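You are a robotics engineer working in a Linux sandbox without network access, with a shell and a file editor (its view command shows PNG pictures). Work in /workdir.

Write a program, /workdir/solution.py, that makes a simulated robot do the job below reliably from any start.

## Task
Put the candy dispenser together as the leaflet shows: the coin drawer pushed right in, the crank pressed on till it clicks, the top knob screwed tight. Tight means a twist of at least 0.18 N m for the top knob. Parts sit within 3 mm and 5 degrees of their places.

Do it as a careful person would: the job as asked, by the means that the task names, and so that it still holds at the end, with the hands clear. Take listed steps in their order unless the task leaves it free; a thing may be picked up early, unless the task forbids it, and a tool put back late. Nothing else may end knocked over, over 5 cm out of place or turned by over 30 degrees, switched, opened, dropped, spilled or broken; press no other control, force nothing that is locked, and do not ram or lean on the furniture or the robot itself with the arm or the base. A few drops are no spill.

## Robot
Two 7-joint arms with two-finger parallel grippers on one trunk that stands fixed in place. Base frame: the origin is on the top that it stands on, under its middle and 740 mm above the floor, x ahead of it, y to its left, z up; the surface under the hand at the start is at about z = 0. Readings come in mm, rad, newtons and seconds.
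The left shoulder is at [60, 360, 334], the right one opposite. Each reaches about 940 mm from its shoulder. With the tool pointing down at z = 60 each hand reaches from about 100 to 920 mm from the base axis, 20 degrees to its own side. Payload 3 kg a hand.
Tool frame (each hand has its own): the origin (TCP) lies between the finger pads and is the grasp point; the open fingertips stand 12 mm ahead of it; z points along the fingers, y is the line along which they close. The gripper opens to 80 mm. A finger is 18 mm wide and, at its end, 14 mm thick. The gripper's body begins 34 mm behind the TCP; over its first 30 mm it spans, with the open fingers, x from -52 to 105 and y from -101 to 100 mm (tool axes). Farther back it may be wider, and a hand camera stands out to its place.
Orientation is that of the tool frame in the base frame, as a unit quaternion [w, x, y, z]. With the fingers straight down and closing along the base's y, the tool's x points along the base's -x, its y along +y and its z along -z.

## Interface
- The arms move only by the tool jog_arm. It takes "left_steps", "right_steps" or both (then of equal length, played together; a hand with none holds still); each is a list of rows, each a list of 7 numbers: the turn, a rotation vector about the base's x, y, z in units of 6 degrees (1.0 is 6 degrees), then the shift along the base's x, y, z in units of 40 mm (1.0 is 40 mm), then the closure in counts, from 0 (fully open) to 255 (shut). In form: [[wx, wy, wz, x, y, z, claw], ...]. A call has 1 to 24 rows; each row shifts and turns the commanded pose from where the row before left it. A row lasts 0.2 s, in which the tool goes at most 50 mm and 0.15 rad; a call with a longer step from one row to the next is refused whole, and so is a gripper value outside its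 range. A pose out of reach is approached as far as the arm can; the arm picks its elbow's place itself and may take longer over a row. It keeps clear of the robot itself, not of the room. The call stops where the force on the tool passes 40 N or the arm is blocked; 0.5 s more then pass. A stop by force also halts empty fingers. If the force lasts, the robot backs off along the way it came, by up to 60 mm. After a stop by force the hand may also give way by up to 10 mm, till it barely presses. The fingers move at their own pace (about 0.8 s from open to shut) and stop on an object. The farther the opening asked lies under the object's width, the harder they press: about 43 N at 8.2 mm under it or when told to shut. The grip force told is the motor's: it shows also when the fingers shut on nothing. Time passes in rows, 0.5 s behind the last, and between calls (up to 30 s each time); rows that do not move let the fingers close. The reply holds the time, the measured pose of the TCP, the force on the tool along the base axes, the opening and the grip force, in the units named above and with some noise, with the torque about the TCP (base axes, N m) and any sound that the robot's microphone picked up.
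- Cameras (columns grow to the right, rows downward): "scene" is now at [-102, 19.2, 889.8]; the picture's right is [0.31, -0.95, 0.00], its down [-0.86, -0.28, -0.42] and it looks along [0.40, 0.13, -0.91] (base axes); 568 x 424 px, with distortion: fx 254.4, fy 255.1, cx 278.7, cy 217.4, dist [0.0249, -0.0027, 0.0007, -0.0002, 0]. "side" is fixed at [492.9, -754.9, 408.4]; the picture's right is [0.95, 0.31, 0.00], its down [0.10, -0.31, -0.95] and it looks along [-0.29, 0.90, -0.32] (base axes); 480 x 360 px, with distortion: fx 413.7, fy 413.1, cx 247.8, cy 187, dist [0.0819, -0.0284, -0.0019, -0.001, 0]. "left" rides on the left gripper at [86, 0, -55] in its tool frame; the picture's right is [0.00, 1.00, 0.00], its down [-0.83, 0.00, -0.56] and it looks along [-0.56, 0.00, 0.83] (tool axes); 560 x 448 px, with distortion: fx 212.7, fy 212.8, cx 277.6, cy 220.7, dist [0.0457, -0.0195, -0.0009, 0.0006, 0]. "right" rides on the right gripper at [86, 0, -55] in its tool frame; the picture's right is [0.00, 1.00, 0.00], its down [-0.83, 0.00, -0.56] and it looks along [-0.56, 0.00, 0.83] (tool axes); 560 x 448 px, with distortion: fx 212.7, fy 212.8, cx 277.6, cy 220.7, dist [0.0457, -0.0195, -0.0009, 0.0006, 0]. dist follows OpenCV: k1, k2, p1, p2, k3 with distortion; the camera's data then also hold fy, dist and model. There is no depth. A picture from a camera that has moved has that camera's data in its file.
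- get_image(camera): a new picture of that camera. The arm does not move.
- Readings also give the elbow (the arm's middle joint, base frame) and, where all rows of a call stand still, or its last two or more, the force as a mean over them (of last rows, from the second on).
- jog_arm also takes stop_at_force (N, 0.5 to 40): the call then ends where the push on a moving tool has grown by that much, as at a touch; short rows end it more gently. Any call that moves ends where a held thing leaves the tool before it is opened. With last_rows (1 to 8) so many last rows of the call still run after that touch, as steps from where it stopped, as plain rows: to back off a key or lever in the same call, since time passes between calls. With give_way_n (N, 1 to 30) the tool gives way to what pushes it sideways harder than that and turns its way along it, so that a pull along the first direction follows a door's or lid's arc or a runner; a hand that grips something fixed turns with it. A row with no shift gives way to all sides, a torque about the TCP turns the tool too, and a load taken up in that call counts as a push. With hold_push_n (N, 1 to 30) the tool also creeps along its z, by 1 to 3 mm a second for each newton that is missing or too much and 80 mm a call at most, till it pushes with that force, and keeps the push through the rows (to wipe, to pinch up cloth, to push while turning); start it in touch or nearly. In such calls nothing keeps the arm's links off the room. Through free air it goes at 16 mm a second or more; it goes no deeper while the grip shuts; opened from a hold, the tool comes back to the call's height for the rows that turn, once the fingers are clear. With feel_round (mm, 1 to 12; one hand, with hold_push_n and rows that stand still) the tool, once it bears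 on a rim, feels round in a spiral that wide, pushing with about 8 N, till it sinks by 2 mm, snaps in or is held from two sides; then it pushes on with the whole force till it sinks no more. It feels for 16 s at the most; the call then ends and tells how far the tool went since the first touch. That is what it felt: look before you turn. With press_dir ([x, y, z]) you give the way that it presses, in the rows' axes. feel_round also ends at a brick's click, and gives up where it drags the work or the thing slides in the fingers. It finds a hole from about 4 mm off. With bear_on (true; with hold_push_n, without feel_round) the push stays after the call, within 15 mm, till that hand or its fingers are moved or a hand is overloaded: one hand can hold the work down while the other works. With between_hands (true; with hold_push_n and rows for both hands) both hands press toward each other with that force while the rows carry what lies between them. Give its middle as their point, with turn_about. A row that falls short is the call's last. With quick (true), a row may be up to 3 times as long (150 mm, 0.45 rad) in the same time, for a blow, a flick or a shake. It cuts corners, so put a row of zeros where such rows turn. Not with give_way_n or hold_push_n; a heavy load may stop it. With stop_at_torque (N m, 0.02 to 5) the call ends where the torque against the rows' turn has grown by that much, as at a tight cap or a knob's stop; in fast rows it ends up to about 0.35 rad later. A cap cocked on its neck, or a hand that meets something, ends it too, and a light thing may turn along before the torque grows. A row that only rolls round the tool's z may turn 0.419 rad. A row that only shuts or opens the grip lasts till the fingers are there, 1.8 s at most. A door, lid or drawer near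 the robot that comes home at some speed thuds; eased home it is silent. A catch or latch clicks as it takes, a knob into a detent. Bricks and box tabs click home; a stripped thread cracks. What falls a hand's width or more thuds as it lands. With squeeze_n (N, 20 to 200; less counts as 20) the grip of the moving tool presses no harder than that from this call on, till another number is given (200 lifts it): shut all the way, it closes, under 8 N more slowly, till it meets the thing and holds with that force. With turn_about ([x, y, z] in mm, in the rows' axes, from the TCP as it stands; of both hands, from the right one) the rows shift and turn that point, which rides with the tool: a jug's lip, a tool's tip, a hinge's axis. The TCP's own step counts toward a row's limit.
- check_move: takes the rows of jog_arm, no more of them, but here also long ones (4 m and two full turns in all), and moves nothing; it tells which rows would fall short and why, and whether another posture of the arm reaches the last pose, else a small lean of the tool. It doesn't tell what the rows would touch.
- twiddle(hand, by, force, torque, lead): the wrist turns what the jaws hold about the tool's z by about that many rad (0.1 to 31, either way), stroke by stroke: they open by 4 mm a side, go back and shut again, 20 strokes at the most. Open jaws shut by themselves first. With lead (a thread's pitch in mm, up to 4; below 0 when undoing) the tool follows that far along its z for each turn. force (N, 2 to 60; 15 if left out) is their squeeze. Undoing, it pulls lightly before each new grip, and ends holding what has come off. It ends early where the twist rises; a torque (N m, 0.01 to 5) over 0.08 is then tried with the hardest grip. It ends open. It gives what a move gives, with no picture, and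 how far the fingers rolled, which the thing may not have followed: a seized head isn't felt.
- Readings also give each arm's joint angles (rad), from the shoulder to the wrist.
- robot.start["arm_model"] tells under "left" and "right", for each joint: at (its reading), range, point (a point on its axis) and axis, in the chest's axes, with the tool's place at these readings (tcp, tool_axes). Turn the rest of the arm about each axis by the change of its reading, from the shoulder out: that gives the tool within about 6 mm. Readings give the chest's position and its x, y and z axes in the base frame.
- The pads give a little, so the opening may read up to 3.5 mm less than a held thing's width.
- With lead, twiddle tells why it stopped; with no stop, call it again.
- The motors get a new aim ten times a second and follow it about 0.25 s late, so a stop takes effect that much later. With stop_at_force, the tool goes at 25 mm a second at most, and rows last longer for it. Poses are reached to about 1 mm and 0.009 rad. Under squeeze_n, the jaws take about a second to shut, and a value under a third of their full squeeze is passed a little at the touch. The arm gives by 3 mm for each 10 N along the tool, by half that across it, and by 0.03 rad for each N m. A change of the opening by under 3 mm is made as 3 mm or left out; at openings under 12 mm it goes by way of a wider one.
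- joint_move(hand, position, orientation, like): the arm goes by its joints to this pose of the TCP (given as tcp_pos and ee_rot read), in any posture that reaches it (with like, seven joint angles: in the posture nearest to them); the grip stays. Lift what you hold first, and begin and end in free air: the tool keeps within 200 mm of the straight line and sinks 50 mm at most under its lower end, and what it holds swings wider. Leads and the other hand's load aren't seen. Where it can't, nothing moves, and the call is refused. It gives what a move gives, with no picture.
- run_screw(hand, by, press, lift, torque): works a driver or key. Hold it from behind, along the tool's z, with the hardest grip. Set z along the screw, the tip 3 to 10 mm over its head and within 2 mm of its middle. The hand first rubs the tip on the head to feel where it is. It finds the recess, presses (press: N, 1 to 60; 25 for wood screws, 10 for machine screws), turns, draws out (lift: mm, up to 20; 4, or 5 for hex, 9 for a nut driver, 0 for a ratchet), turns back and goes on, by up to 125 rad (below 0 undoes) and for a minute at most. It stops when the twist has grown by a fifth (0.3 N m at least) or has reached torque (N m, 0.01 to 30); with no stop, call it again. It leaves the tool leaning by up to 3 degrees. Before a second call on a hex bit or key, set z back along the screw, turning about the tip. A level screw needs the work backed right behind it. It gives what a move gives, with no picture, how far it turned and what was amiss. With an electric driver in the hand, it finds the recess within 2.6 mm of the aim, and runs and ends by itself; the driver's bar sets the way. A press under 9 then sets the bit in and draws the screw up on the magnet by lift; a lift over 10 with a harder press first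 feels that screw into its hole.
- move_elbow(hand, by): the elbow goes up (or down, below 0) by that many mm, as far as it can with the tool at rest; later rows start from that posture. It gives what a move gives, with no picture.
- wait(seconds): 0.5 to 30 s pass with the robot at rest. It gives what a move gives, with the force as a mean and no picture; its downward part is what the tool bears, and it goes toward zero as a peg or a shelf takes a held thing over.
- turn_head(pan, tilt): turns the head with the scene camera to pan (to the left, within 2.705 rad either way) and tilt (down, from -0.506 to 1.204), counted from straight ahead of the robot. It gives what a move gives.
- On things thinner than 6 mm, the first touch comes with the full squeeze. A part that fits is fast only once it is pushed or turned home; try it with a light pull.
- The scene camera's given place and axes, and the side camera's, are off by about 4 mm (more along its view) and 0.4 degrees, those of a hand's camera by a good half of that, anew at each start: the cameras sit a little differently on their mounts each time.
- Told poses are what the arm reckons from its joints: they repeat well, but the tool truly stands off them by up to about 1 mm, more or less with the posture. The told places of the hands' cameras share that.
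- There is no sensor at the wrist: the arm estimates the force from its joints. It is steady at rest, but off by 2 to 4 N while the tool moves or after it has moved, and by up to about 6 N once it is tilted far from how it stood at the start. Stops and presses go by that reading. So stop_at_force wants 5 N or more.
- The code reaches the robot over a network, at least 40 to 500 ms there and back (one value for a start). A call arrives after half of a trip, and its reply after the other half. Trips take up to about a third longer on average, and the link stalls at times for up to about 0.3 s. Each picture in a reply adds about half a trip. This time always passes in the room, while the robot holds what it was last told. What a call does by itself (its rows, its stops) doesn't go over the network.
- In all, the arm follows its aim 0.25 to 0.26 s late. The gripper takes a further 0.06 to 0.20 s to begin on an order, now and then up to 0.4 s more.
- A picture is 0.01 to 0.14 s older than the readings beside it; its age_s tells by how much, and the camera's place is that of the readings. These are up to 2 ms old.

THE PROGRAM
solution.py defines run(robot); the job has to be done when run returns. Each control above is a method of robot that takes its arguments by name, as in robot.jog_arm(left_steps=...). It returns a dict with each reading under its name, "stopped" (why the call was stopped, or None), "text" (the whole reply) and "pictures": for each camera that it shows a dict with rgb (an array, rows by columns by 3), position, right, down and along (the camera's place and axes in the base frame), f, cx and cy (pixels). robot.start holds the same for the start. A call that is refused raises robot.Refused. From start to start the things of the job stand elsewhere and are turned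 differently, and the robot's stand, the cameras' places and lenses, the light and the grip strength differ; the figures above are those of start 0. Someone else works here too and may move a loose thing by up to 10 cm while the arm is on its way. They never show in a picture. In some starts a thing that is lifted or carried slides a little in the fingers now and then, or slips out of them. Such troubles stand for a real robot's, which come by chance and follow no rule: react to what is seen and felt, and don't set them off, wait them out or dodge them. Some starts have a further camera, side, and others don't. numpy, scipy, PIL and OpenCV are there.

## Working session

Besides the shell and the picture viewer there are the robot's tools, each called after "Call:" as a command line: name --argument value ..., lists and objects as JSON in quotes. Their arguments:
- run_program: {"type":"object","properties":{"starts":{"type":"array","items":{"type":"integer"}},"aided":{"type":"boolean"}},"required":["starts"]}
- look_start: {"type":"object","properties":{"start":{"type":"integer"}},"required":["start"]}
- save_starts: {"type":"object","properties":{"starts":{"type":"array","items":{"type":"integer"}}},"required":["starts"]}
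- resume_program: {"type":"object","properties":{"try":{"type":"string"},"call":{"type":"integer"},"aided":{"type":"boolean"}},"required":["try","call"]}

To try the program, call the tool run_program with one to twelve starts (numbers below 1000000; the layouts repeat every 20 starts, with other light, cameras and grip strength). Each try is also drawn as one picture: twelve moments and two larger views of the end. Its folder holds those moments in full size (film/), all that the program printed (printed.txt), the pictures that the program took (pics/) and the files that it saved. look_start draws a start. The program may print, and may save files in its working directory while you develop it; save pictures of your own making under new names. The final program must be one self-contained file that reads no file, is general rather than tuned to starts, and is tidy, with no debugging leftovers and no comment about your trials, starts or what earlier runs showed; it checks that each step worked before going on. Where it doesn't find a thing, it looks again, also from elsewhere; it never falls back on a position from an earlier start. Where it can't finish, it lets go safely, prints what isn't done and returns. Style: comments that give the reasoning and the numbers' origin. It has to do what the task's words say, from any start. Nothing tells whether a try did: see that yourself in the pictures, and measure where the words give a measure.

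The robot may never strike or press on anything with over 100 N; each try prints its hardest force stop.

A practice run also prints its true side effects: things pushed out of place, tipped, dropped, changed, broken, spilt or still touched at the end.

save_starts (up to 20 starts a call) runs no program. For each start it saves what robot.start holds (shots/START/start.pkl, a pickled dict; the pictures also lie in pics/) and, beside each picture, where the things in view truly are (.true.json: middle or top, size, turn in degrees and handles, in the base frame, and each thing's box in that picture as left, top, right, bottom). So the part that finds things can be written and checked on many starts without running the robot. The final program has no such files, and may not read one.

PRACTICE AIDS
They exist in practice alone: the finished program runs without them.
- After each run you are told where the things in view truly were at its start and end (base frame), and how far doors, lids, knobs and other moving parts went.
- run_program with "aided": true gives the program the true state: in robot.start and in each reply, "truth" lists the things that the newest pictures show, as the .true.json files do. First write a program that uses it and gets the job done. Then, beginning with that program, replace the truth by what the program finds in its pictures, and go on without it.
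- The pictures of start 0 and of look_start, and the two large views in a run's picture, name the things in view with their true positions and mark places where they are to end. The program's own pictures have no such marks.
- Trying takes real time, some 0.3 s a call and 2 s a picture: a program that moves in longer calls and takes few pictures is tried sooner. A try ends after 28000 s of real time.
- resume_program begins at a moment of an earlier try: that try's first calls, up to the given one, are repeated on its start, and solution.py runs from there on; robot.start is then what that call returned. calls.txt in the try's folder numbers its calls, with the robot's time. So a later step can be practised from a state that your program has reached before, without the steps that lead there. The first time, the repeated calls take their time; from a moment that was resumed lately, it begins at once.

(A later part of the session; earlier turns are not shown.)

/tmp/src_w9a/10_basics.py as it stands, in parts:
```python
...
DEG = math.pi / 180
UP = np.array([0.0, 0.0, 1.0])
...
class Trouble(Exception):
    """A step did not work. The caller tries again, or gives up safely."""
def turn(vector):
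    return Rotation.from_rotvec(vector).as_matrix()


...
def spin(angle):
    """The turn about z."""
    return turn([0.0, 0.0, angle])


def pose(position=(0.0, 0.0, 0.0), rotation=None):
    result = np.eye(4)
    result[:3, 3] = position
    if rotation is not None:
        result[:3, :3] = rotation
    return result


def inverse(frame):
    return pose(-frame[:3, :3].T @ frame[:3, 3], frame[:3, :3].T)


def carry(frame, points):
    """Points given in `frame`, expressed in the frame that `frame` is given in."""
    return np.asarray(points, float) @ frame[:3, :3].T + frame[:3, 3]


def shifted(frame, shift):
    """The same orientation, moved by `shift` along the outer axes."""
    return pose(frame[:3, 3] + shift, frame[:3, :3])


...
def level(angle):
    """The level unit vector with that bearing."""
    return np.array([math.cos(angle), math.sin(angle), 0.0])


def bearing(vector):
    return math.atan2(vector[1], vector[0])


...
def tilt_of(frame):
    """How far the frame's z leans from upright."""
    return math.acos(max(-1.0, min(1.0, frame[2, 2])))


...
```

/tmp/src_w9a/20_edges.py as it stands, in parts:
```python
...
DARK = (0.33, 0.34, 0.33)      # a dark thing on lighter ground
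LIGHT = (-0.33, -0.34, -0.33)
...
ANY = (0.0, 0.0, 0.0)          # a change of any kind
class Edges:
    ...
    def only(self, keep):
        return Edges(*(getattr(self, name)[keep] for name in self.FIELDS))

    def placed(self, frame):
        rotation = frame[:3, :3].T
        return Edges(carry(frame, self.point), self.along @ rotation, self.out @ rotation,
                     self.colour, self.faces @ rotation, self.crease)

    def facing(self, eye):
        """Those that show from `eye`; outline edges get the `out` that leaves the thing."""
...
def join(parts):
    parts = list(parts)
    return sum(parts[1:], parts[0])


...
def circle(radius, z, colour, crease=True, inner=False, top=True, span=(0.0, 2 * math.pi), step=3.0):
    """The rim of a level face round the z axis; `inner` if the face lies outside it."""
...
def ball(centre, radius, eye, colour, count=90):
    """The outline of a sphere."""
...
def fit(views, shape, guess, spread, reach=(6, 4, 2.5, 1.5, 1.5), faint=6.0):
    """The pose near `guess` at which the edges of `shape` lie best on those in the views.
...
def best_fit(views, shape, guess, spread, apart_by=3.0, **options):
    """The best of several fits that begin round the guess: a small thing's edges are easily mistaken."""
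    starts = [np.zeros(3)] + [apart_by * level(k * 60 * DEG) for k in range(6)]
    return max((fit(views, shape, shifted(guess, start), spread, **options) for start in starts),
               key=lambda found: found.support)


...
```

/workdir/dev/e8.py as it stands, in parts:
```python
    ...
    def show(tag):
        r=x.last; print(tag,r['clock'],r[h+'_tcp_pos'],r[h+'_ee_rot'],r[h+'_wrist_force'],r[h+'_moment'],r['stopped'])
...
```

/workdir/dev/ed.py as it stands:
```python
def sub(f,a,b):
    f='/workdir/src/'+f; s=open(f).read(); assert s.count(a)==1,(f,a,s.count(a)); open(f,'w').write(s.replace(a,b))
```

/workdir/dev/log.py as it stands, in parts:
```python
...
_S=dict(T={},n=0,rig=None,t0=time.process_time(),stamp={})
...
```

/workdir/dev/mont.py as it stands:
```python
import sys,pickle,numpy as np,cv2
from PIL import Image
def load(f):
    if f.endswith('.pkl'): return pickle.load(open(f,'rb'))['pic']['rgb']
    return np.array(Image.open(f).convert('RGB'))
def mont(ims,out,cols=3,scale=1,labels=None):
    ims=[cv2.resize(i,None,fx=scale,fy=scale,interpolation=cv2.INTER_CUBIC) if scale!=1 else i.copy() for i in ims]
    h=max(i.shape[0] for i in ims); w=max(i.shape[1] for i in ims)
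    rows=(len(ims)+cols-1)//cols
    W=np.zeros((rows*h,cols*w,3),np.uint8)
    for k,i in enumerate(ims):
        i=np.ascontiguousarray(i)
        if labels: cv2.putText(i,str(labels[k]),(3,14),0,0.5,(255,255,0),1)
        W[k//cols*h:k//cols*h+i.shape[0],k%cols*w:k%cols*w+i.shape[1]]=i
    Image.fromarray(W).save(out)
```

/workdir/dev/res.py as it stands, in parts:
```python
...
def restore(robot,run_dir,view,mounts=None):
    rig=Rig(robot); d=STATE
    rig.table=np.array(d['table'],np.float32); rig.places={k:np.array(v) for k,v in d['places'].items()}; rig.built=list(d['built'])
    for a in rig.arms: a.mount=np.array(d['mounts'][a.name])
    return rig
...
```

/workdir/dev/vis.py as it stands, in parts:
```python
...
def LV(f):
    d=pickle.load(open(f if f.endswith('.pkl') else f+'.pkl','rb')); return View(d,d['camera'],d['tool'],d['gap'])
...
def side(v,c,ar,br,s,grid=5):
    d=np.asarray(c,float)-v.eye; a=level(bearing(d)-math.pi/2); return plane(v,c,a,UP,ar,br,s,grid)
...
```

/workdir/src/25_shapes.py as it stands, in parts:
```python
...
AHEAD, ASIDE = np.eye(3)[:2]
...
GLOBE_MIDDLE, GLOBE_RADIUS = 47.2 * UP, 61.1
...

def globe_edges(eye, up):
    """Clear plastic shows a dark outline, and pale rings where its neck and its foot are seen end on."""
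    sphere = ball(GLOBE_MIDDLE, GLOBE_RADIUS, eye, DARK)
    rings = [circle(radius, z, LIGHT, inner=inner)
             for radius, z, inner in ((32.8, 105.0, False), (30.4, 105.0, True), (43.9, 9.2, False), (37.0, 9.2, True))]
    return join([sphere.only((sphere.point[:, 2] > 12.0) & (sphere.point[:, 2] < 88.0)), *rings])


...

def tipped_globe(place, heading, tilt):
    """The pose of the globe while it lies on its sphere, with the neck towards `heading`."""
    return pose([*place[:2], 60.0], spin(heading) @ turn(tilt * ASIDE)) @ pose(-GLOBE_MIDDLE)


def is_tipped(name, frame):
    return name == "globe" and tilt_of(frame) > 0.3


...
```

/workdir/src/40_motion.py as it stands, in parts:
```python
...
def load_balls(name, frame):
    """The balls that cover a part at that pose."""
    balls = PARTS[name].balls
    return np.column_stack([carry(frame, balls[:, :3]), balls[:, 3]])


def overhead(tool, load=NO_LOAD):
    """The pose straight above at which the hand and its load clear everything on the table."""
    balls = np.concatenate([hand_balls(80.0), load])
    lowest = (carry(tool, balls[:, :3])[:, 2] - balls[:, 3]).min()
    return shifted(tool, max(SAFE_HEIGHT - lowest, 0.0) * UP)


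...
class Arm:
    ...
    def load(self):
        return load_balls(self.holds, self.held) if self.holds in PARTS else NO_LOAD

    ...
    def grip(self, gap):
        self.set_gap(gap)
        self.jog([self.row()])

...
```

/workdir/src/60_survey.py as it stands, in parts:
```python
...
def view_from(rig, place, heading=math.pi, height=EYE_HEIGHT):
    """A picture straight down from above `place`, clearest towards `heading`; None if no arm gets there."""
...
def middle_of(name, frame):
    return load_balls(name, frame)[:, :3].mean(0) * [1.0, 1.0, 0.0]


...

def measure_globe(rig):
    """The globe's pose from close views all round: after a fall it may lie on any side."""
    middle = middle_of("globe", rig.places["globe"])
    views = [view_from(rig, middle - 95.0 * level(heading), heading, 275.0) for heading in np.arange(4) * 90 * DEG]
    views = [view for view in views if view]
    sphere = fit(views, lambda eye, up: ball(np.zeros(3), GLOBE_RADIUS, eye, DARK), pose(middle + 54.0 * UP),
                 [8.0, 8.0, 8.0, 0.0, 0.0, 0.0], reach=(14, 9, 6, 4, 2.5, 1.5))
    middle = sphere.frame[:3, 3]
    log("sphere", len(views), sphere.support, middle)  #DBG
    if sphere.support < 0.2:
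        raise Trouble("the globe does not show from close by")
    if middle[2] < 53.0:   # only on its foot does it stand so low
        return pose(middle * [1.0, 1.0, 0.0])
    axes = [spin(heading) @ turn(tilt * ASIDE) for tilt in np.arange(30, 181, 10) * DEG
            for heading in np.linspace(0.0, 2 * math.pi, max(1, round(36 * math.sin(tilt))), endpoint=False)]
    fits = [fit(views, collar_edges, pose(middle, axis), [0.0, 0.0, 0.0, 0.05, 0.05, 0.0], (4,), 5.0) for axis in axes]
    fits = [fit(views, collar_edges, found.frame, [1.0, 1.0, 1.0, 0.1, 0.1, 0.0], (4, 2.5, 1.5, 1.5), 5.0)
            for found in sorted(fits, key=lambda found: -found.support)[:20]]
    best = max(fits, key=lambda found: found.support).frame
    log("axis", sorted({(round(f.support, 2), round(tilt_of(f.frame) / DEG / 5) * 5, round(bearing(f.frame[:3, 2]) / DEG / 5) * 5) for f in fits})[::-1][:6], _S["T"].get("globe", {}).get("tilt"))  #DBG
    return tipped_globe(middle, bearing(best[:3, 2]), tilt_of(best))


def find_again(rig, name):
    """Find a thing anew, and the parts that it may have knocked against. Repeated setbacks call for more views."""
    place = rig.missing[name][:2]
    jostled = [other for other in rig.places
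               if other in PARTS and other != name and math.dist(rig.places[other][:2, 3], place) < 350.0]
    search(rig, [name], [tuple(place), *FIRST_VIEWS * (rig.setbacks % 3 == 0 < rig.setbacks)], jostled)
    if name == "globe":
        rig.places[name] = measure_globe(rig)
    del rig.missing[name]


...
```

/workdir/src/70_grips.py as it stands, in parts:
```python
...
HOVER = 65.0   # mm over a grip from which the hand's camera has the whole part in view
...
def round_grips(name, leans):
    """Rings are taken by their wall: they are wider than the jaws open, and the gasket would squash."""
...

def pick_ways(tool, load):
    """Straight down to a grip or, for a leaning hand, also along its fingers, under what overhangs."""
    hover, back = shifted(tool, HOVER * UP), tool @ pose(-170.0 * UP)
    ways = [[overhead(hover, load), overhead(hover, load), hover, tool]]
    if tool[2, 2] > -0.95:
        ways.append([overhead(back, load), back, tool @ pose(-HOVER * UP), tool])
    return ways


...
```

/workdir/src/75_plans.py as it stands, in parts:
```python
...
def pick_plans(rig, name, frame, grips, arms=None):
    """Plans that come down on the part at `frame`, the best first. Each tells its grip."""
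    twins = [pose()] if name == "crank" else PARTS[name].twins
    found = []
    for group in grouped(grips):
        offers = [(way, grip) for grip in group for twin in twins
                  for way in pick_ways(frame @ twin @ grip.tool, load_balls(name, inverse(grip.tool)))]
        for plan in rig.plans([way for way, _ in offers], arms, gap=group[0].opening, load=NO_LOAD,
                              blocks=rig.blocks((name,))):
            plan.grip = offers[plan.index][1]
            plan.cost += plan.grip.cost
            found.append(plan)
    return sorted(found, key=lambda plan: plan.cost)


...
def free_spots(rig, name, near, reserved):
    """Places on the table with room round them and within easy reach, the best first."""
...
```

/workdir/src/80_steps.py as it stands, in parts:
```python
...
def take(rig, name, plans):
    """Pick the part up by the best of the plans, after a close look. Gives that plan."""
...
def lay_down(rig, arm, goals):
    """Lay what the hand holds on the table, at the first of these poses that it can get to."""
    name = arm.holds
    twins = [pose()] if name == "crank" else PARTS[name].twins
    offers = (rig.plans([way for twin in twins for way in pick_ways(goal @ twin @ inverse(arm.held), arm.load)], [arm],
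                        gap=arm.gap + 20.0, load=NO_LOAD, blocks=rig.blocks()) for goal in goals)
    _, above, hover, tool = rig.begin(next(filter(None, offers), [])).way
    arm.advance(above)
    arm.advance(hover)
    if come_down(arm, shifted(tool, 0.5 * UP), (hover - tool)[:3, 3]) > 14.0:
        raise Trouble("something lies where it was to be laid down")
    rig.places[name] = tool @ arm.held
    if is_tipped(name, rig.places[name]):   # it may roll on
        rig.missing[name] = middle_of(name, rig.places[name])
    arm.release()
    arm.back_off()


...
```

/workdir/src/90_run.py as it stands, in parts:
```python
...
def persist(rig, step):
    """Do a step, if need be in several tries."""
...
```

View /workdir/runs/038_start140/film.png

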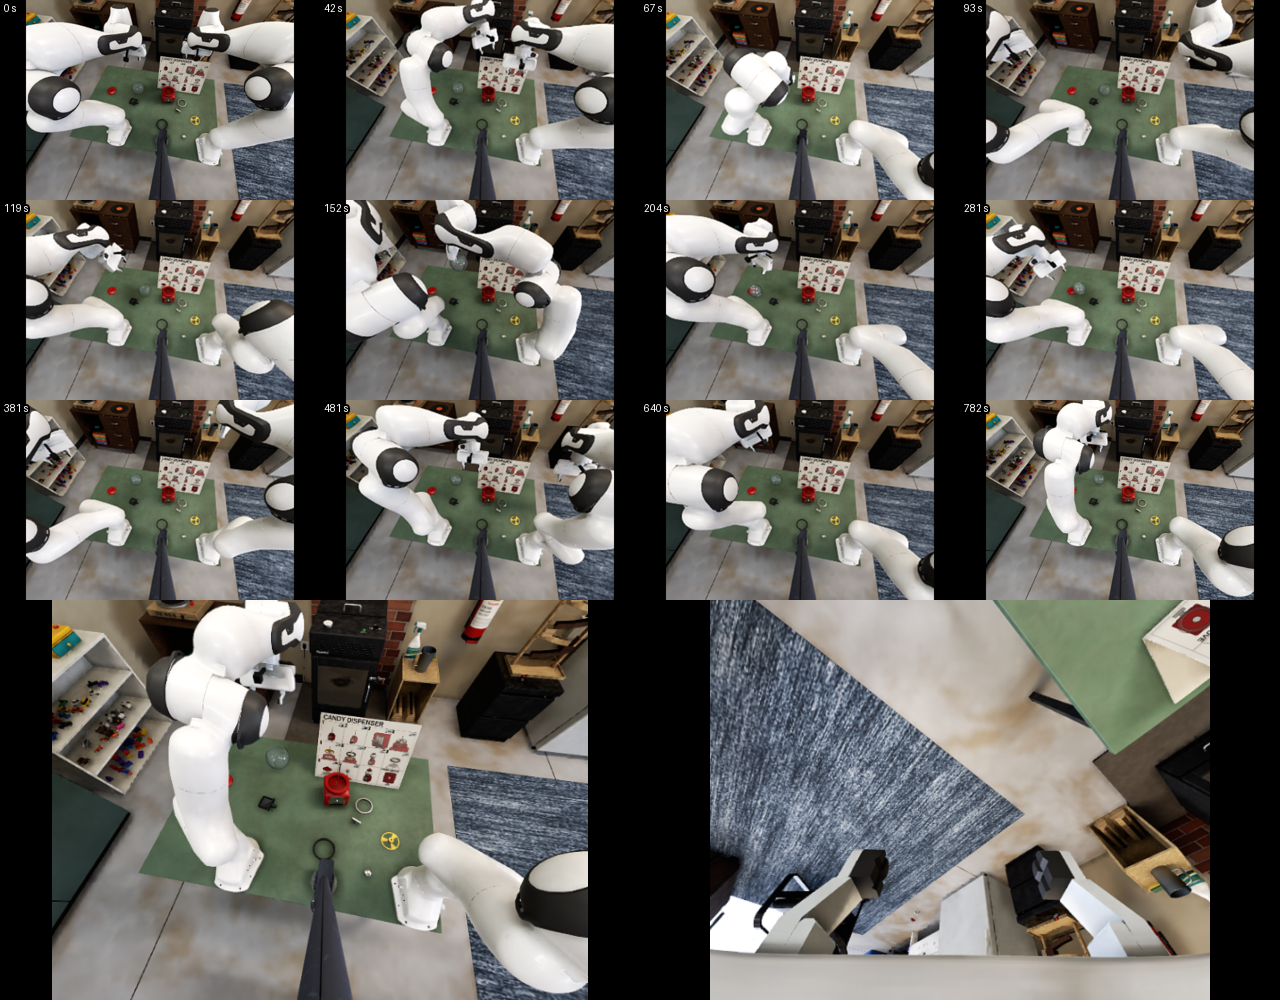

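```bash
cd /workdir && sed -n '121,137p;214,228p' runs/038_start140/full.txt | cut -c1-220; cat > /tmp/a.py <<'E'
exec(open('dev/vis.py').read())
for ks in ((9,10,11,12),(17,18,19,20),(24,25,26,27),(31,32,33,34),(42,43,44,45),(56,57,58,59),(64,65,66,67)):
    t=pickle.load(open('runs/038_start140/v%03d.pkl'%(ks[-1]+1),'rb'))['T'].get('globe') or pickle.load(open('runs/038_start140/v060.pkl','rb'))['T'].get('globe')
    vs=[LV('runs/038_start140/v%03d'%k) for k in ks]
    c=np.array(t['centre'])
    out=[]
    for z in (47.2,51,54,57.8,60):
        f=best_fit(vs,lambda e,u: ball(np.zeros(3),61.1,e,DARK),pose([*c[:2],z]),[6,6,0.1,0,0,0],reach=(9,6,4,2.5,1.5))
        out.append('%.0f:%.2f'%(z,f.support))
    print(ks,t['tilt'],out)
E
python3 /tmp/a.py
```

```text
347.2 v29 jog_arm left 5 rows d=[  0.3  -0.2 -39. ] claw 172  | pos [458.3, 474.2, 110.3] F [0.8, -3.0, -2.6] M [-0.04, 0.24, -0.12] gap 25.8 | 
350.2 v29 jog_arm left 12 rows d=[ -0.2   0.5 -25.7] claw 172 {'stop_at_force': 8.0} | pos [458.0, 474.6, 85.1] F [1.1, -2.7, -1.9] M [0.19, 0.13, -0.15] gap 25.8 | 
351.4 v29 jog_arm left 1 rows d=[0. 0. 0.] claw 255  | pos [458.0, 474.6, 85.1] F [1.1, -2.7, -2.0] M [0.18, 0.14, -0.16] gap 4.1 | 
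355.3 v29 jog_arm left 17 rows d=[ -0.2   0.2 321. ] claw 255  | pos [458.2, 475.0, 406.1] F [0.3, -2.1, -5.2] M [-0.11, 0.21, -0.2] gap 4.1 | 
357.4 v29 joint_move left   | pos [580.4, 423.2, 408.3] F [1.8, -4.1, -4.9] M [-0.41, 0.09, -0.26] gap 4.1 | 
359.4 v29 jog_arm left 7 rows d=[  -0.4   -0.1 -255.9] claw 255  | pos [579.9, 423.0, 151.9] F [0.7, -3.9, -3.7] M [-0.15, 0.01, -0.11] gap 4.1 | 
360.9 v29 jog_arm left 5 rows d=[  0.1   0.1 -38. ] claw 255  | pos [579.5, 422.9, 113.9] F [1.8, -4.5, -3.9] M [-0.22, 0.21, -0.19] gap 4.1 | 
363.9 v29 jog_arm left 12 rows d=[  0.5   0.2 -26. ] claw 255 {'stop_at_force': 8.0} | pos [579.4, 423.6, 87.4] F [1.9, -4.3, -4.5] M [-0.25, 0.17, -0.17] gap 4.1 | 
364.8 v29 jog_arm left 1 rows d=[0. 0. 0.] claw 185  | pos [579.5, 423.3, 87.5] F [2.2, -4.7, -3.4] M [-0.32, 0.2, -0.23] gap 22.1 | 
368.6 v29 jog_arm left 16 rows d=[  0.9  -0.1 320.8] claw 185  | pos [580.8, 422.4, 408.2] F [2.5, -4.3, -5.3] M [-0.34, 0.11, -0.3] gap 22.1 | 
371.1 v29 joint_move left   | pos [570.7, 390.2, 351.8] F [0.0, -0.6, -1.3] M [0.01, 0.12, -0.23] gap 22.1 | 
372.5 v29 jog_arm left 1 rows d=[0. 0. 0.] claw 0  | pos [570.9, 389.8, 351.7] F [0.4, -0.8, -1.4] M [-0.03, 0.25, -0.32] gap 79.9 | 
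378.8 v30 joint_move left   | pos [290.2, 639.7, 469.7] F [-0.7, 0.7, -2.0] M [-0.05, -0.01, 0.09] gap 79.9 | 
381.5 v30 joint_move right   | pos [618.5, -276.2, 528.0] F [0.9, 1.3, -0.8] M [-0.44, -0.05, 0.07] gap 79.9 | 
384.6 v30 joint_move right   | pos [394.0, 344.3, 332.6] F [0.1, 1.6, -0.9] M [-0.4, -0.31, -0.03] gap 79.9 | 
385.7 v30 joint_move left   | pos [290.3, 639.6, 469.9] F [-0.2, 0.6, -2.6] M [-0.02, 0.02, 0.08] gap 79.9 | 
387.2 v30 jog_arm right 1 rows d=[0. 0. 0.] claw 0  | pos [392.4, 345.2, 331.1] F [-0.1, 1.5, -0.5] M [-0.29, -0.25, -0.05] gap 79.9 | 
648.7 v54 jog_arm left 12 rows d=[ -0.1  -0.1 -25.5] claw 172 {'stop_at_force': 8.0} | pos [498.4, 374.0, 113.4] F [-0.6, 0.1, -1.1] M [0.0, -0.01, 0.14] gap 25.5 | 
649.9 v54 jog_arm left 3 rows d=[-0.7 -0.3 -0.5] claw 172  | pos [497.7, 373.7, 112.4] F [-0.3, 0.0, -1.1] M [0.0, 0.0, 0.16] gap 25.5 | 
651.0 v54 jog_arm left 1 rows d=[0. 0. 0.] claw 255  | pos [497.6, 373.8, 112.4] F [-0.4, 0.2, -1.0] M [0.03, 0.04, 0.17] gap 3.7 | 
654.8 v54 jog_arm left 16 rows d=[ -0.1   0.3 321.1] claw 255  | pos [497.3, 373.2, 434.2] F [-0.5, 0.4, -3.2] M [-0.04, 0.05, -0.06] gap 3.7 | 
658.0 v54 joint_move left   | pos [593.7, 390.5, 408.1] F [1.0, -4.7, -3.8] M [-0.22, -0.01, -0.28] gap 3.7 | 
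660.2 v54 jog_arm left 7 rows d=[  -0.7   -1.  -256. ] claw 255  | pos [592.5, 389.1, 151.4] F [2.0, -3.7, -4.0] M [-0.21, 0.19, -0.23] gap 3.7 | 
661.7 v54 jog_arm left 5 rows d=[  0.5   0.4 -37.8] claw 255  | pos [592.8, 389.4, 113.9] F [1.2, -3.3, -4.5] M [-0.19, 0.1, -0.08] gap 3.7 | 
664.7 v54 jog_arm left 12 rows d=[  0.2   0.1 -26.3] claw 255 {'stop_at_force': 8.0} | pos [593.1, 389.9, 88.2] F [1.8, -2.0, -1.1] M [-0.28, 0.26, -0.19] gap 3.7 | 
665.6 v54 jog_arm left 1 rows d=[0. 0. 0.] claw 186  | pos [593.0, 389.7, 87.0] F [2.0, -2.7, -2.9] M [-0.17, 0.21, -0.09] gap 21.8 | 
669.6 v54 jog_arm left 17 rows d=[  0.7   0.8 321.1] claw 186  | pos [593.8, 390.3, 409.1] F [2.0, -4.8, -4.9] M [-0.21, 0.13, -0.34] gap 21.8 | 
673.8 v54 joint_move left   | pos [625.6, 310.7, 352.1] F [-0.2, 0.4, -1.5] M [-0.04, 0.22, -0.03] gap 21.8 | 
675.0 v54 jog_arm left 1 rows d=[0. 0. 0.] claw 0  | pos [625.7, 310.8, 352.1] F [-0.1, 0.3, -1.7] M [-0.03, 0.26, 0.0] gap 79.6 | 
681.2 v55 joint_move left   | pos [441.7, 359.1, 332.0] F [0.8, -2.5, -1.8] M [0.1, 0.08, 0.05] gap 79.6 | 
682.0 v55 jog_arm left 1 rows d=[0. 0. 0.] claw 0  | pos [441.9, 359.0, 332.0] F [0.9, -2.7, -2.0] M [0.08, 0.11, 0.05] gap 79.6 | 
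683.7 v55 jog_arm left 6 rows d=[   0.1   -0.6 -150.1] claw 0  | pos [442.2, 358.5, 181.5] F [-0.3, -2.2, -1.7] M [0.14, -0.09, -0.01] gap 79.6 | 
(9, 10, 11, 12) 0 ['47:0.74', '51:0.38', '54:0.27', '58:0.23', '60:0.22']
(17, 18, 19, 20) 125 ['47:0.22', '51:0.27', '54:0.33', '58:0.44', '60:0.69']
(24, 25, 26, 27) 125 ['47:0.21', '51:0.28', '54:0.32', '58:0.41', '60:0.58']
(31, 32, 33, 34) 180 ['47:0.37', '51:0.45', '54:0.44', '58:0.64', '60:0.40']
(42, 43, 44, 45) 180 ['47:0.37', '51:0.42', '54:0.45', '58:0.50', '60:0.37']Traceback (most recent call last):
  File "/tmp/a.py", line 5, in <module>
    c=np.array(t['centre'])
               ~^^^^^^^^^^
TypeError: 'NoneType' object is not subscriptable
```

```bash
cd /workdir && cat > /tmp/e.py <<'E'
exec(open('/workdir/dev/ed.py').read())
s=open('/workdir/src/25_shapes.py').read()
a=s.index('def globe_edges'); b=s.index('def tipped_globe')
s=s[:a]+'''def sphere_edges(eye, up):
    sphere = ball(GLOBE_MIDDLE, GLOBE_RADIUS, eye, DARK)
    return sphere.only((sphere.point[:, 2] > 12.0) & (sphere.point[:, 2] < 88.0))


def globe_edges(eye, up):
    """Clear plastic shows a dark outline, and pale rings where its neck and its foot are seen end on."""
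    rings = [circle(radius, z, LIGHT, inner=inner)
             for radius, z, inner in ((32.8, 105.0, False), (30.4, 105.0, True), (43.9, 9.2, False), (37.0, 9.2, True))]
    return join([sphere_edges(eye, up), *rings])


GLOBE_COLLARS = join(circle(radius, z, colour, crease=False, inner=radius == radii[0], top=z == heights[1])
                     for radii, heights in (((30.4, 32.8), (98.5, 105.0)), ((37.0, 39.5), (0.0, 7.0)))
                     for radius in radii for z in heights for colour in (LIGHT, ANY))


def fallen_globe_edges(eye, up):
    """About the middle of its sphere. Seen from the side, its neck and its foot are faint and mostly pale bands."""
    eye = eye + GLOBE_MIDDLE
    return (sphere_edges(eye, up) + GLOBE_COLLARS.facing(eye)).placed(pose(-GLOBE_MIDDLE))


'''+s[b:]
open('/workdir/src/25_shapes.py','w').write(s)
s=open('/workdir/src/60_survey.py').read()
a=s.index('def measure_globe'); b=s.index('def find_again')
s=s[:a]+'''def fit_globe(views, middle):
    """The globe's pose near that place, whichever way it lies; None if it does not show."""
    # On its foot, the middle of its sphere is 47 mm high; on any other side, 58 to 60 mm.
    standing, lying = (best_fit(views, lambda eye, up: ball(np.zeros(3), GLOBE_RADIUS, eye, DARK), pose(middle + height * UP),
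                                [8.0, 8.0, 0.7, 0.0, 0.0, 0.0], reach=(14, 9, 6, 4, 2.5, 1.5)) for height in (47.2, 59.0))
    axes = [spin(heading) @ turn(tilt * ASIDE) for tilt in np.arange(30, 181, 10) * DEG
            for heading in np.linspace(0.0, 2 * math.pi, max(1, round(36 * math.sin(tilt))), endpoint=False)]
    fits = [fit(views, fallen_globe_edges, lying.frame @ pose(rotation=axis), [0.0, 0.0, 0.0, 0.05, 0.05, 0.0], (4,), 5.0)
            for axis in axes]
    fits = [fit(views, fallen_globe_edges, found.frame, [1.0, 1.0, 1.0, 0.1, 0.1, 0.0], (4, 2.5, 1.5, 1.5), 5.0)
            for found in [standing, *sorted(fits, key=lambda found: -found.support)[:20]]]
    best = max(fits, key=lambda found: found.support)
    log("axis", len(views), standing.support, lying.support, fits[0].support, sorted({(round(f.support, 2), round(tilt_of(f.frame) / DEG / 5) * 5, round(bearing(f.frame[:3, 2]) / DEG / 5) * 5) for f in fits})[::-1][:6])  #DBG
    if max(standing.support, lying.support) < 0.2:
        return None
    if best is fits[0]:
        return pose(best.frame[:3, 3] * [1.0, 1.0, 0.0])
    return tipped_globe(best.frame[:3, 3], bearing(best.frame[:3, 2]), tilt_of(best.frame))


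def measure_globe(rig):
    """Look at the globe from close by all round: after a fall it may lie on any side."""
    middle = middle_of("globe", rig.places["globe"])
    views = [view_from(rig, middle - 95.0 * level(heading), heading, 275.0) for heading in np.arange(4) * 90 * DEG]
    frame = fit_globe([view for view in views if view], middle)
    if frame is None:
        raise Trouble("the globe does not show from close by")
    rig.places["globe"] = frame


'''+s[b:]
open('/workdir/src/60_survey.py','w').write(s)
sub('60_survey.py','rig.places[name] = measure_globe(rig)','measure_globe(rig)')
sub('70_grips.py','''def pick_ways(tool, load):
    """Straight down to a grip or, for a leaning hand, also along its fingers, under what overhangs."""
    hover, back = shifted(tool, HOVER * UP), tool @ pose(-170.0 * UP)
    ways = [[overhead(hover, load), overhead(hover, load), hover, tool]]
    if tool[2, 2] > -0.95:
        ways.append([overhead(back, load), back, tool @ pose(-HOVER * UP), tool])
    return ways
''','''def pick_ways(name, frame, held):
    """Straight down to a grip or, for a leaning hand, also along its fingers, under what overhangs."""
    tool, load = frame @ inverse(held), load_balls(name, held)
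    hover, back = shifted(tool, HOVER * UP), tool @ pose(-170.0 * UP)
    straight = [overhead(hover, load), overhead(hover, load), hover, tool]
    slanting = [overhead(back, load), back, tool @ pose(-HOVER * UP), tool]
    if is_tipped(name, frame):   # on any other way, a finger would hook it by its opening
        return [slanting]
    return [straight, slanting] if tool[2, 2] > -0.95 else [straight]
''')
sub('75_plans.py','''        offers = [(way, grip) for grip in group for twin in twins
                  for way in pick_ways(frame @ twin @ grip.tool, load_balls(name, inverse(grip.tool)))]
''','''        offers = [(way, grip) for grip in group for twin in twins for way in pick_ways(name, frame @ twin, inverse(grip.tool))]
''')
sub('80_steps.py','pick_ways(goal @ twin @ inverse(arm.held), arm.load)','pick_ways(name, goal @ twin, arm.held)')
E
python3 /tmp/e.py; cat > /tmp/a.py <<'E'
exec(open('dev/vis.py').read())
import time
def log(*a,**k): print(*a)
for ks,c,t in (((9,10,11,12),(429,236),0),((17,18,19,20),(361,501),125),((24,25,26,27),(397,476),125),((31,32,33,34),(527,349),180),((42,43,44,45),(527,349),180),((56,57,58,59),(540,322),180),((64,65,66,67),(540,322),180)):
    vs=[LV('runs/038_start140/v%03d'%k) for k in ks]; t0=time.time()
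    F=fit_globe(vs,np.array([c[0]+4,c[1]-3,0.])); print(t,'->',tilt_of(F)/DEG,carry(F,GLOBE_MIDDLE),time.time()-t0)
for r,ks,c,t in (('037_start121',(49,50),(334,-93),42),('037_start121',(45,46),(490,204),0),('034_start103',(8,9),(388,296),108)):
    vs=[LV('runs/%s/v%03d'%(r,k)) for k in ks]; t0=time.time()
    F=fit_globe(vs,np.array([c[0]+4,c[1]-3,0.])); print(t,'->',tilt_of(F)/DEG,carry(F,GLOBE_MIDDLE),time.time()-t0)
E
OMP_NUM_THREADS=1 python3 /tmp/a.py
```

```text
axis 4 0.7542590691790307 0.16537650368210519 0.35790742554056043 [(0.36, 0, -165), (0.26, 180, -35), (0.25, 170, -175), (0.24, 170, -60), (0.24, 110, 95), (0.23, 170, 120)]
0 -> 0.0 [430.02 236.46  47.2 ] 10.01408839225769
axis 4 0.13509071097710007 0.6997795643968043 0.17715212823710771 [(0.39, 125, -125), (0.28, 120, -130), (0.28, 110, -125), (0.27, 130, -120), (0.27, 110, -140), (0.26, 140, -110)]
125 -> 127.18191962137105 [361.08 501.29  60.  ] 9.422479152679443
axis 4 0.20363456917384903 0.5651460392418539 0.17180780335162738 [(0.31, 130, -145), (0.29, 130, -150), (0.29, 125, -140), (0.29, 120, -150), (0.27, 135, -140), (0.25, 160, -30)]
125 -> 127.59780238086279 [397.03 475.81  60.  ] 8.891136646270752
axis 4 0.37203561845802713 0.6410952464717881 0.2467066461809266 [(0.4, 180, -30), (0.36, 175, 180), (0.35, 175, -120), (0.33, 175, 120), (0.33, 175, 0), (0.32, 175, -65)]
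180 -> 179.38112448240426 [527.77 349.06  60.  ] 8.82932710647583
axis 4 0.4145132498037766 0.6949728570754119 0.252665600089465 [(0.4, 180, 10), (0.36, 175, -170), (0.35, 175, 120), (0.35, 175, -5), (0.35, 175, -125), (0.34, 175, -65)]
180 -> 179.45201739329545 [527.53 348.96  60.  ] 9.09133529663086
axis 4 0.3787190856143618 0.7770892020108453 0.2602405519595479 [(0.41, 180, -100), (0.35, 175, -75), (0.34, 175, 115), (0.34, 175, -120), (0.34, 175, -180), (0.33, 175, 65)]
180 -> 179.32102915846943 [540.61 321.8   60.  ] 8.382943630218506
axis 4 0.3492029002079437 0.736232217228858 0.2653001126447305 [(0.38, 180, -75), (0.36, 175, -115), (0.35, 175, -175), (0.34, 175, -80), (0.33, 175, 120), (0.33, 175, 60)]
180 -> 179.39946809298127 [540.68 321.28  60.  ] 8.524029970169067
axis 2 0.31683368402287876 0.7399760948694498 0.26988354514916346 [(0.36, 40, 60), (0.36, 40, 50), (0.35, 35, 40), (0.32, 140, 25), (0.32, 130, -130), (0.31, 130, 25)]
42 -> 38.85134571645123 [333.44 -92.85  60.  ] 4.385987758636475
axis 2 0.747301642656007 0.32363841497531143 0.4479786541604259 [(0.45, 0, -30), (0.34, 170, 0), (0.31, 170, -60), (0.31, 110, 50), (0.29, 150, -40), (0.29, 150, -60)]
0 -> 0.0 [489.9  203.99  47.2 ] 4.436656713485718
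axis 2 0.39214003113970164 0.3732335247228265 0.2212642497997954 [(0.46, 110, 155), (0.41, 110, 155), (0.32, 105, 155), (0.31, 175, -20), (0.31, 100, 165), (0.29, 130, -140)]
108 -> 108.4305003138945 [387.22 295.03  60.  ] 4.467429876327515
```

```bash
cd /workdir && cat > /tmp/e.py <<'E'
exec(open('/workdir/dev/ed.py').read())
sub('25_shapes.py','''    """The pose of the globe while it lies on its sphere, with the neck towards `heading`."""
    return pose([*place[:2], 60.0], spin(heading) @ turn(tilt * ASIDE)) @ pose(-GLOBE_MIDDLE)
''','''    """The pose of the globe while it lies on its sphere with the neck towards `heading`, or stands on its neck."""
    height, tilt = (60.0, tilt) if tilt < 165 * DEG else (57.8, math.pi)
    return pose([*place[:2], height], spin(heading) @ turn(tilt * ASIDE)) @ pose(-GLOBE_MIDDLE)
''')
E
python3 /tmp/e.py; tail -3 runs/038_start140/calls.txt | cut -c1-200; python3 dev/mkres.py 038_start140 68; cat > dev/e41.py <<'E'

def run(robot):
    rig=restore(robot,None,None)
    def step(rig):
        if not rig.setbacks: raise Trouble('start')
    def check():
        persist(rig,step)
        log('AFTER',rig.places['globe'][:3,3],tilt_of(rig.places['globe'])/DEG)
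        view_from(rig,rig.places['globe'][:2,3]); log('TRUTH',_S['T']['globe'])
    rig.missing['globe']=rig.places['globe'][:3,3]
    check()
    for T,h in ((55,5),(85,5)):
        def tip(rig):
            plan=take(rig,'globe',pick_plans(rig,'globe',rig.places['globe'],round_grips('globe',(-14,) if T>60 else (0,))))
            spots=free_spots(rig,'globe',np.array([400,0,0.]),[])[:6]
            lay_down(rig,plan.arm,[shifted(tipped_globe(s,k*DEG,T*DEG),h*UP) for s in spots for k in range(0,360,45)])
        try: tip(rig)
        except Trouble as t: log('TIP FAILED',t); return
        log('TIPPED'); check()
E
./build.sh dev/log.py dev/state.py dev/res.py dev/e41.py
```

```text
401 780.7 s check_move
402 781.5 s jog_arm
403 781.5 s get_image
[] ['base', 'leaflet', 'dome', 'guard', 'wheel', 'gasket', 'drawer', 'ring', 'knob', 'crank', 'globe'] None ['right', 'left']
```

```bash
cd /workdir && ls && wc -l src/*.py && cat dev/e41.py && cat build.sh && ls runs | tail -10
```

```text
build.sh
dev
old
pics
runs
shots
solution.py
src
start0
   102 src/10_basics.py
   364 src/20_edges.py
   195 src/25_shapes.py
   195 src/27_finding.py
   157 src/30_arms.py
   381 src/40_motion.py
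   105 src/50_rig.py
   213 src/60_survey.py
   146 src/70_grips.py
   123 src/75_plans.py
   106 src/77_station.py
   182 src/80_steps.py
   138 src/85_front.py
   109 src/87_stack.py
    87 src/90_run.py
  2603 total

def run(robot):
    rig=restore(robot,None,None)
    def step(rig):
        if not rig.setbacks: raise Trouble('start')
    def check():
        persist(rig,step)
        log('AFTER',rig.places['globe'][:3,3],tilt_of(rig.places['globe'])/DEG)
        view_from(rig,rig.places['globe'][:2,3]); log('TRUTH',_S['T']['globe'])
    rig.missing['globe']=rig.places['globe'][:3,3]
    check()
    for T,h in ((55,5),(85,5)):
        def tip(rig):
            plan=take(rig,'globe',pick_plans(rig,'globe',rig.places['globe'],round_grips('globe',(-14,) if T>60 else (0,))))
            spots=free_spots(rig,'globe',np.array([400,0,0.]),[])[:6]
            lay_down(rig,plan.arm,[shifted(tipped_globe(s,k*DEG,T*DEG),h*UP) for s in spots for k in range(0,360,45)])
        try: tip(rig)
        except Trouble as t: log('TIP FAILED',t); return
        log('TIPPED'); check()
#!/bin/bash
cd /workdir; cat src/*.py "$@" > solution.py; python3 -c "import ast;ast.parse(open('solution.py').read())"
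035_start104
036_start104
037_start121
037_start122
037_start123
037_start137
037_start138
037_start139
038_start140
038_start145
```

Call:
resume_program --try "038_start140" --call 403 --aided true

```text
start 140: the program ran to its end; ended at 1265 s after 243 calls; force stops 0; side effects: none; picture: runs/039_start140/film.png
truly, at the start (base frame, mm): candy dispenser base middle [402.0, 8.0, 134.0], turned -79.0 degrees; dispensing wheel middle [105.0, 510.0, 11.0], turned 14.0 degrees; guard plate middle [224.0, -260.0, 9.0], turned -94.0 degrees; globe gasket middle [135.0, 20.0, 5.0], turned -177.0 degrees; dispenser globe middle [439.0, 307.0, 53.0], turned -180.0 degrees; top ring middle [371.0, -134.0, 6.0], turned -91.0 degrees; dispenser dome middle [386.0, 570.0, 14.0], turned 58.0 degrees; coin drawer middle [301.0, 313.0, 11.0], turned -11.0 degrees; dispenser crank middle [285.0, -102.0, 14.0], turned -115.0 degrees; top knob middle [69.0, -169.0, 13.0], turned 148.0 degrees; leaflet middle [593.0, -85.0, 133.0], turned -91.0 degrees
truly, at the end (base frame, mm): candy dispenser base middle [402.0, 8.0, 134.0], turned -79.0 degrees; dispensing wheel middle [105.0, 510.0, 11.0], turned 14.0 degrees; guard plate middle [224.0, -260.0, 9.0], turned -94.0 degrees; globe gasket middle [135.0, 20.0, 5.0], turned -177.0 degrees; dispenser globe middle [614.0, 380.0, 60.0], turned -142.0 degrees; top ring middle [371.0, -134.0, 6.0], turned -91.0 degrees; dispenser dome middle [386.0, 571.0, 14.0], turned 58.0 degrees; coin drawer middle [301.0, 313.0, 11.0], turned -11.0 degrees; dispenser crank middle [285.0, -102.0, 14.0], turned -115.0 degrees; top knob middle [69.0, -169.0, 13.0], turned 148.0 degrees
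6, 175, -120), (0.36, 175, -175), (0.34, 175, -75), (0.33, 175, 120), (0.33, 175, 70)]
 860/ 31 v5 take globe left lean 0 cost 2.00
 862/ 31 v6 find globe 0.87
 865/ 31 v7 lying globe 0.30 369
 865/ 31 v7 find globe 0.76
 873/ 31 v7 SETBACK the jaws did not shut on it [d02]
 881/ 32 v8 find dome 0.89 | true-est [-1.  4.  0.] (old)
 881/ 34 v8 find drawer 0.85 | true-est [-4.4 -0.8  0. ] yaw -1 (old)
 881/ 34 v8 find globe 0.87 | true-est [0.  4.  1.5] (old)
 932/ 48 v12 axis 4 0.37 0.70 0.25 [(0.39, 180, -75), (0.36, 175, -175), (0.35, 175, -80), (0.35, 175, -120), (0.32, 175, 120), (0.31, 175, 65)]
 957/ 60 v12 take globe left lean 15 cost 2.58
 959/ 60 v13 find globe 0.87 | true-est [-0.5  1.6  1.5] (old)
 962/ 61 v14 lying globe 0.32 388 | true-est [-1.5  0.4  1.5] (old)
 962/ 61 v14 find globe 0.84 | true-est [-3.5 -7.4  1.5] (old)
1002/ 62 v15 find dome 0.89 | true-est [-4.  4.  0.]
1002/ 64 v15 find drawer 0.88 | true-est [-4.4 -0.8  0. ] yaw -1
1002/ 64 v15 find globe 0.87 | true-est [-4.   0.   5.5]
1049/ 76 v19 axis 4 0.22 0.58 0.15 [(0.32, 130, -130), (0.29, 125, -130), (0.29, 125, -140), (0.28, 130, -140), (0.26, 135, -125), (0.26, 135, -140)]
1070/ 85 v19 take globe left lean 37 cost 2.58
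1071/ 85 v20 find globe 0.86 | true-est [1.7 0.4 5.5]
1074/ 85 v21 lying globe 0.26 364 | true-est [-0.9  0.4  1.3]
1074/ 85 v21 find globe 0.84 | true-est [ 1.7 -2.6  5.5]
1108/ 87 v22 find dome 0.89 | true-est [-4.  4.  0.]
1108/ 89 v22 find drawer 0.87 | true-est [-4.4 -0.8  0. ] yaw -1
1108/ 89 v22 find globe 0.76 | true-est [-8.   3.   5.5]
1159/101 v26 axis 4 0.15 0.52 0.14 [(0.35, 125, -170), (0.28, 125, -170), (0.25, 120, -165), (0.24, 150, 75), (0.24, 135, -170), (0.23, 150, 65)]
1177/108 v26 take globe left lean 27 cost 3.14
1178/108 v27 find globe 0.82 | true-est [-1.9  0.9  5.5]
1182/108 v28 lying globe 0.33 362 | true-est [0.2 0.2 1.1]
1182/108 v28 find globe 0.78 | true-est [1.1 0.9 5.5]
1216/110 v29 find dome 0.89 | true-est [-4.  1.  0.]
1216/112 v29 find drawer 0.83 | true-est [-4.4 -0.8  0. ] yaw -1
1216/112 v29 find globe 0.85 | true-est [ 5.  -4.   7.5]
1251/123 v33 axis 4 0.23 0.59 0.20 [(0.42, 85, -55), (0.3, 85, -50), (0.3, 85, -60), (0.29, 90, -60), (0.27, 110, 120), (0.27, 80, -45)]
1251/123 v33 AFTER [583.7 421.5  55.1] 84.08
1265/123 v34 TRUTH {'name': 'dispenser globe', 'centre': [614.0, 380.0, 60.0], 'size': [121.0, 121.0, 105.0], 'yaw': -142.0, 'tilt': 84, 'foot_top_z': [-23.0, 144.0]}
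1265/123 v34 TIP FAILED no arm can get there
```

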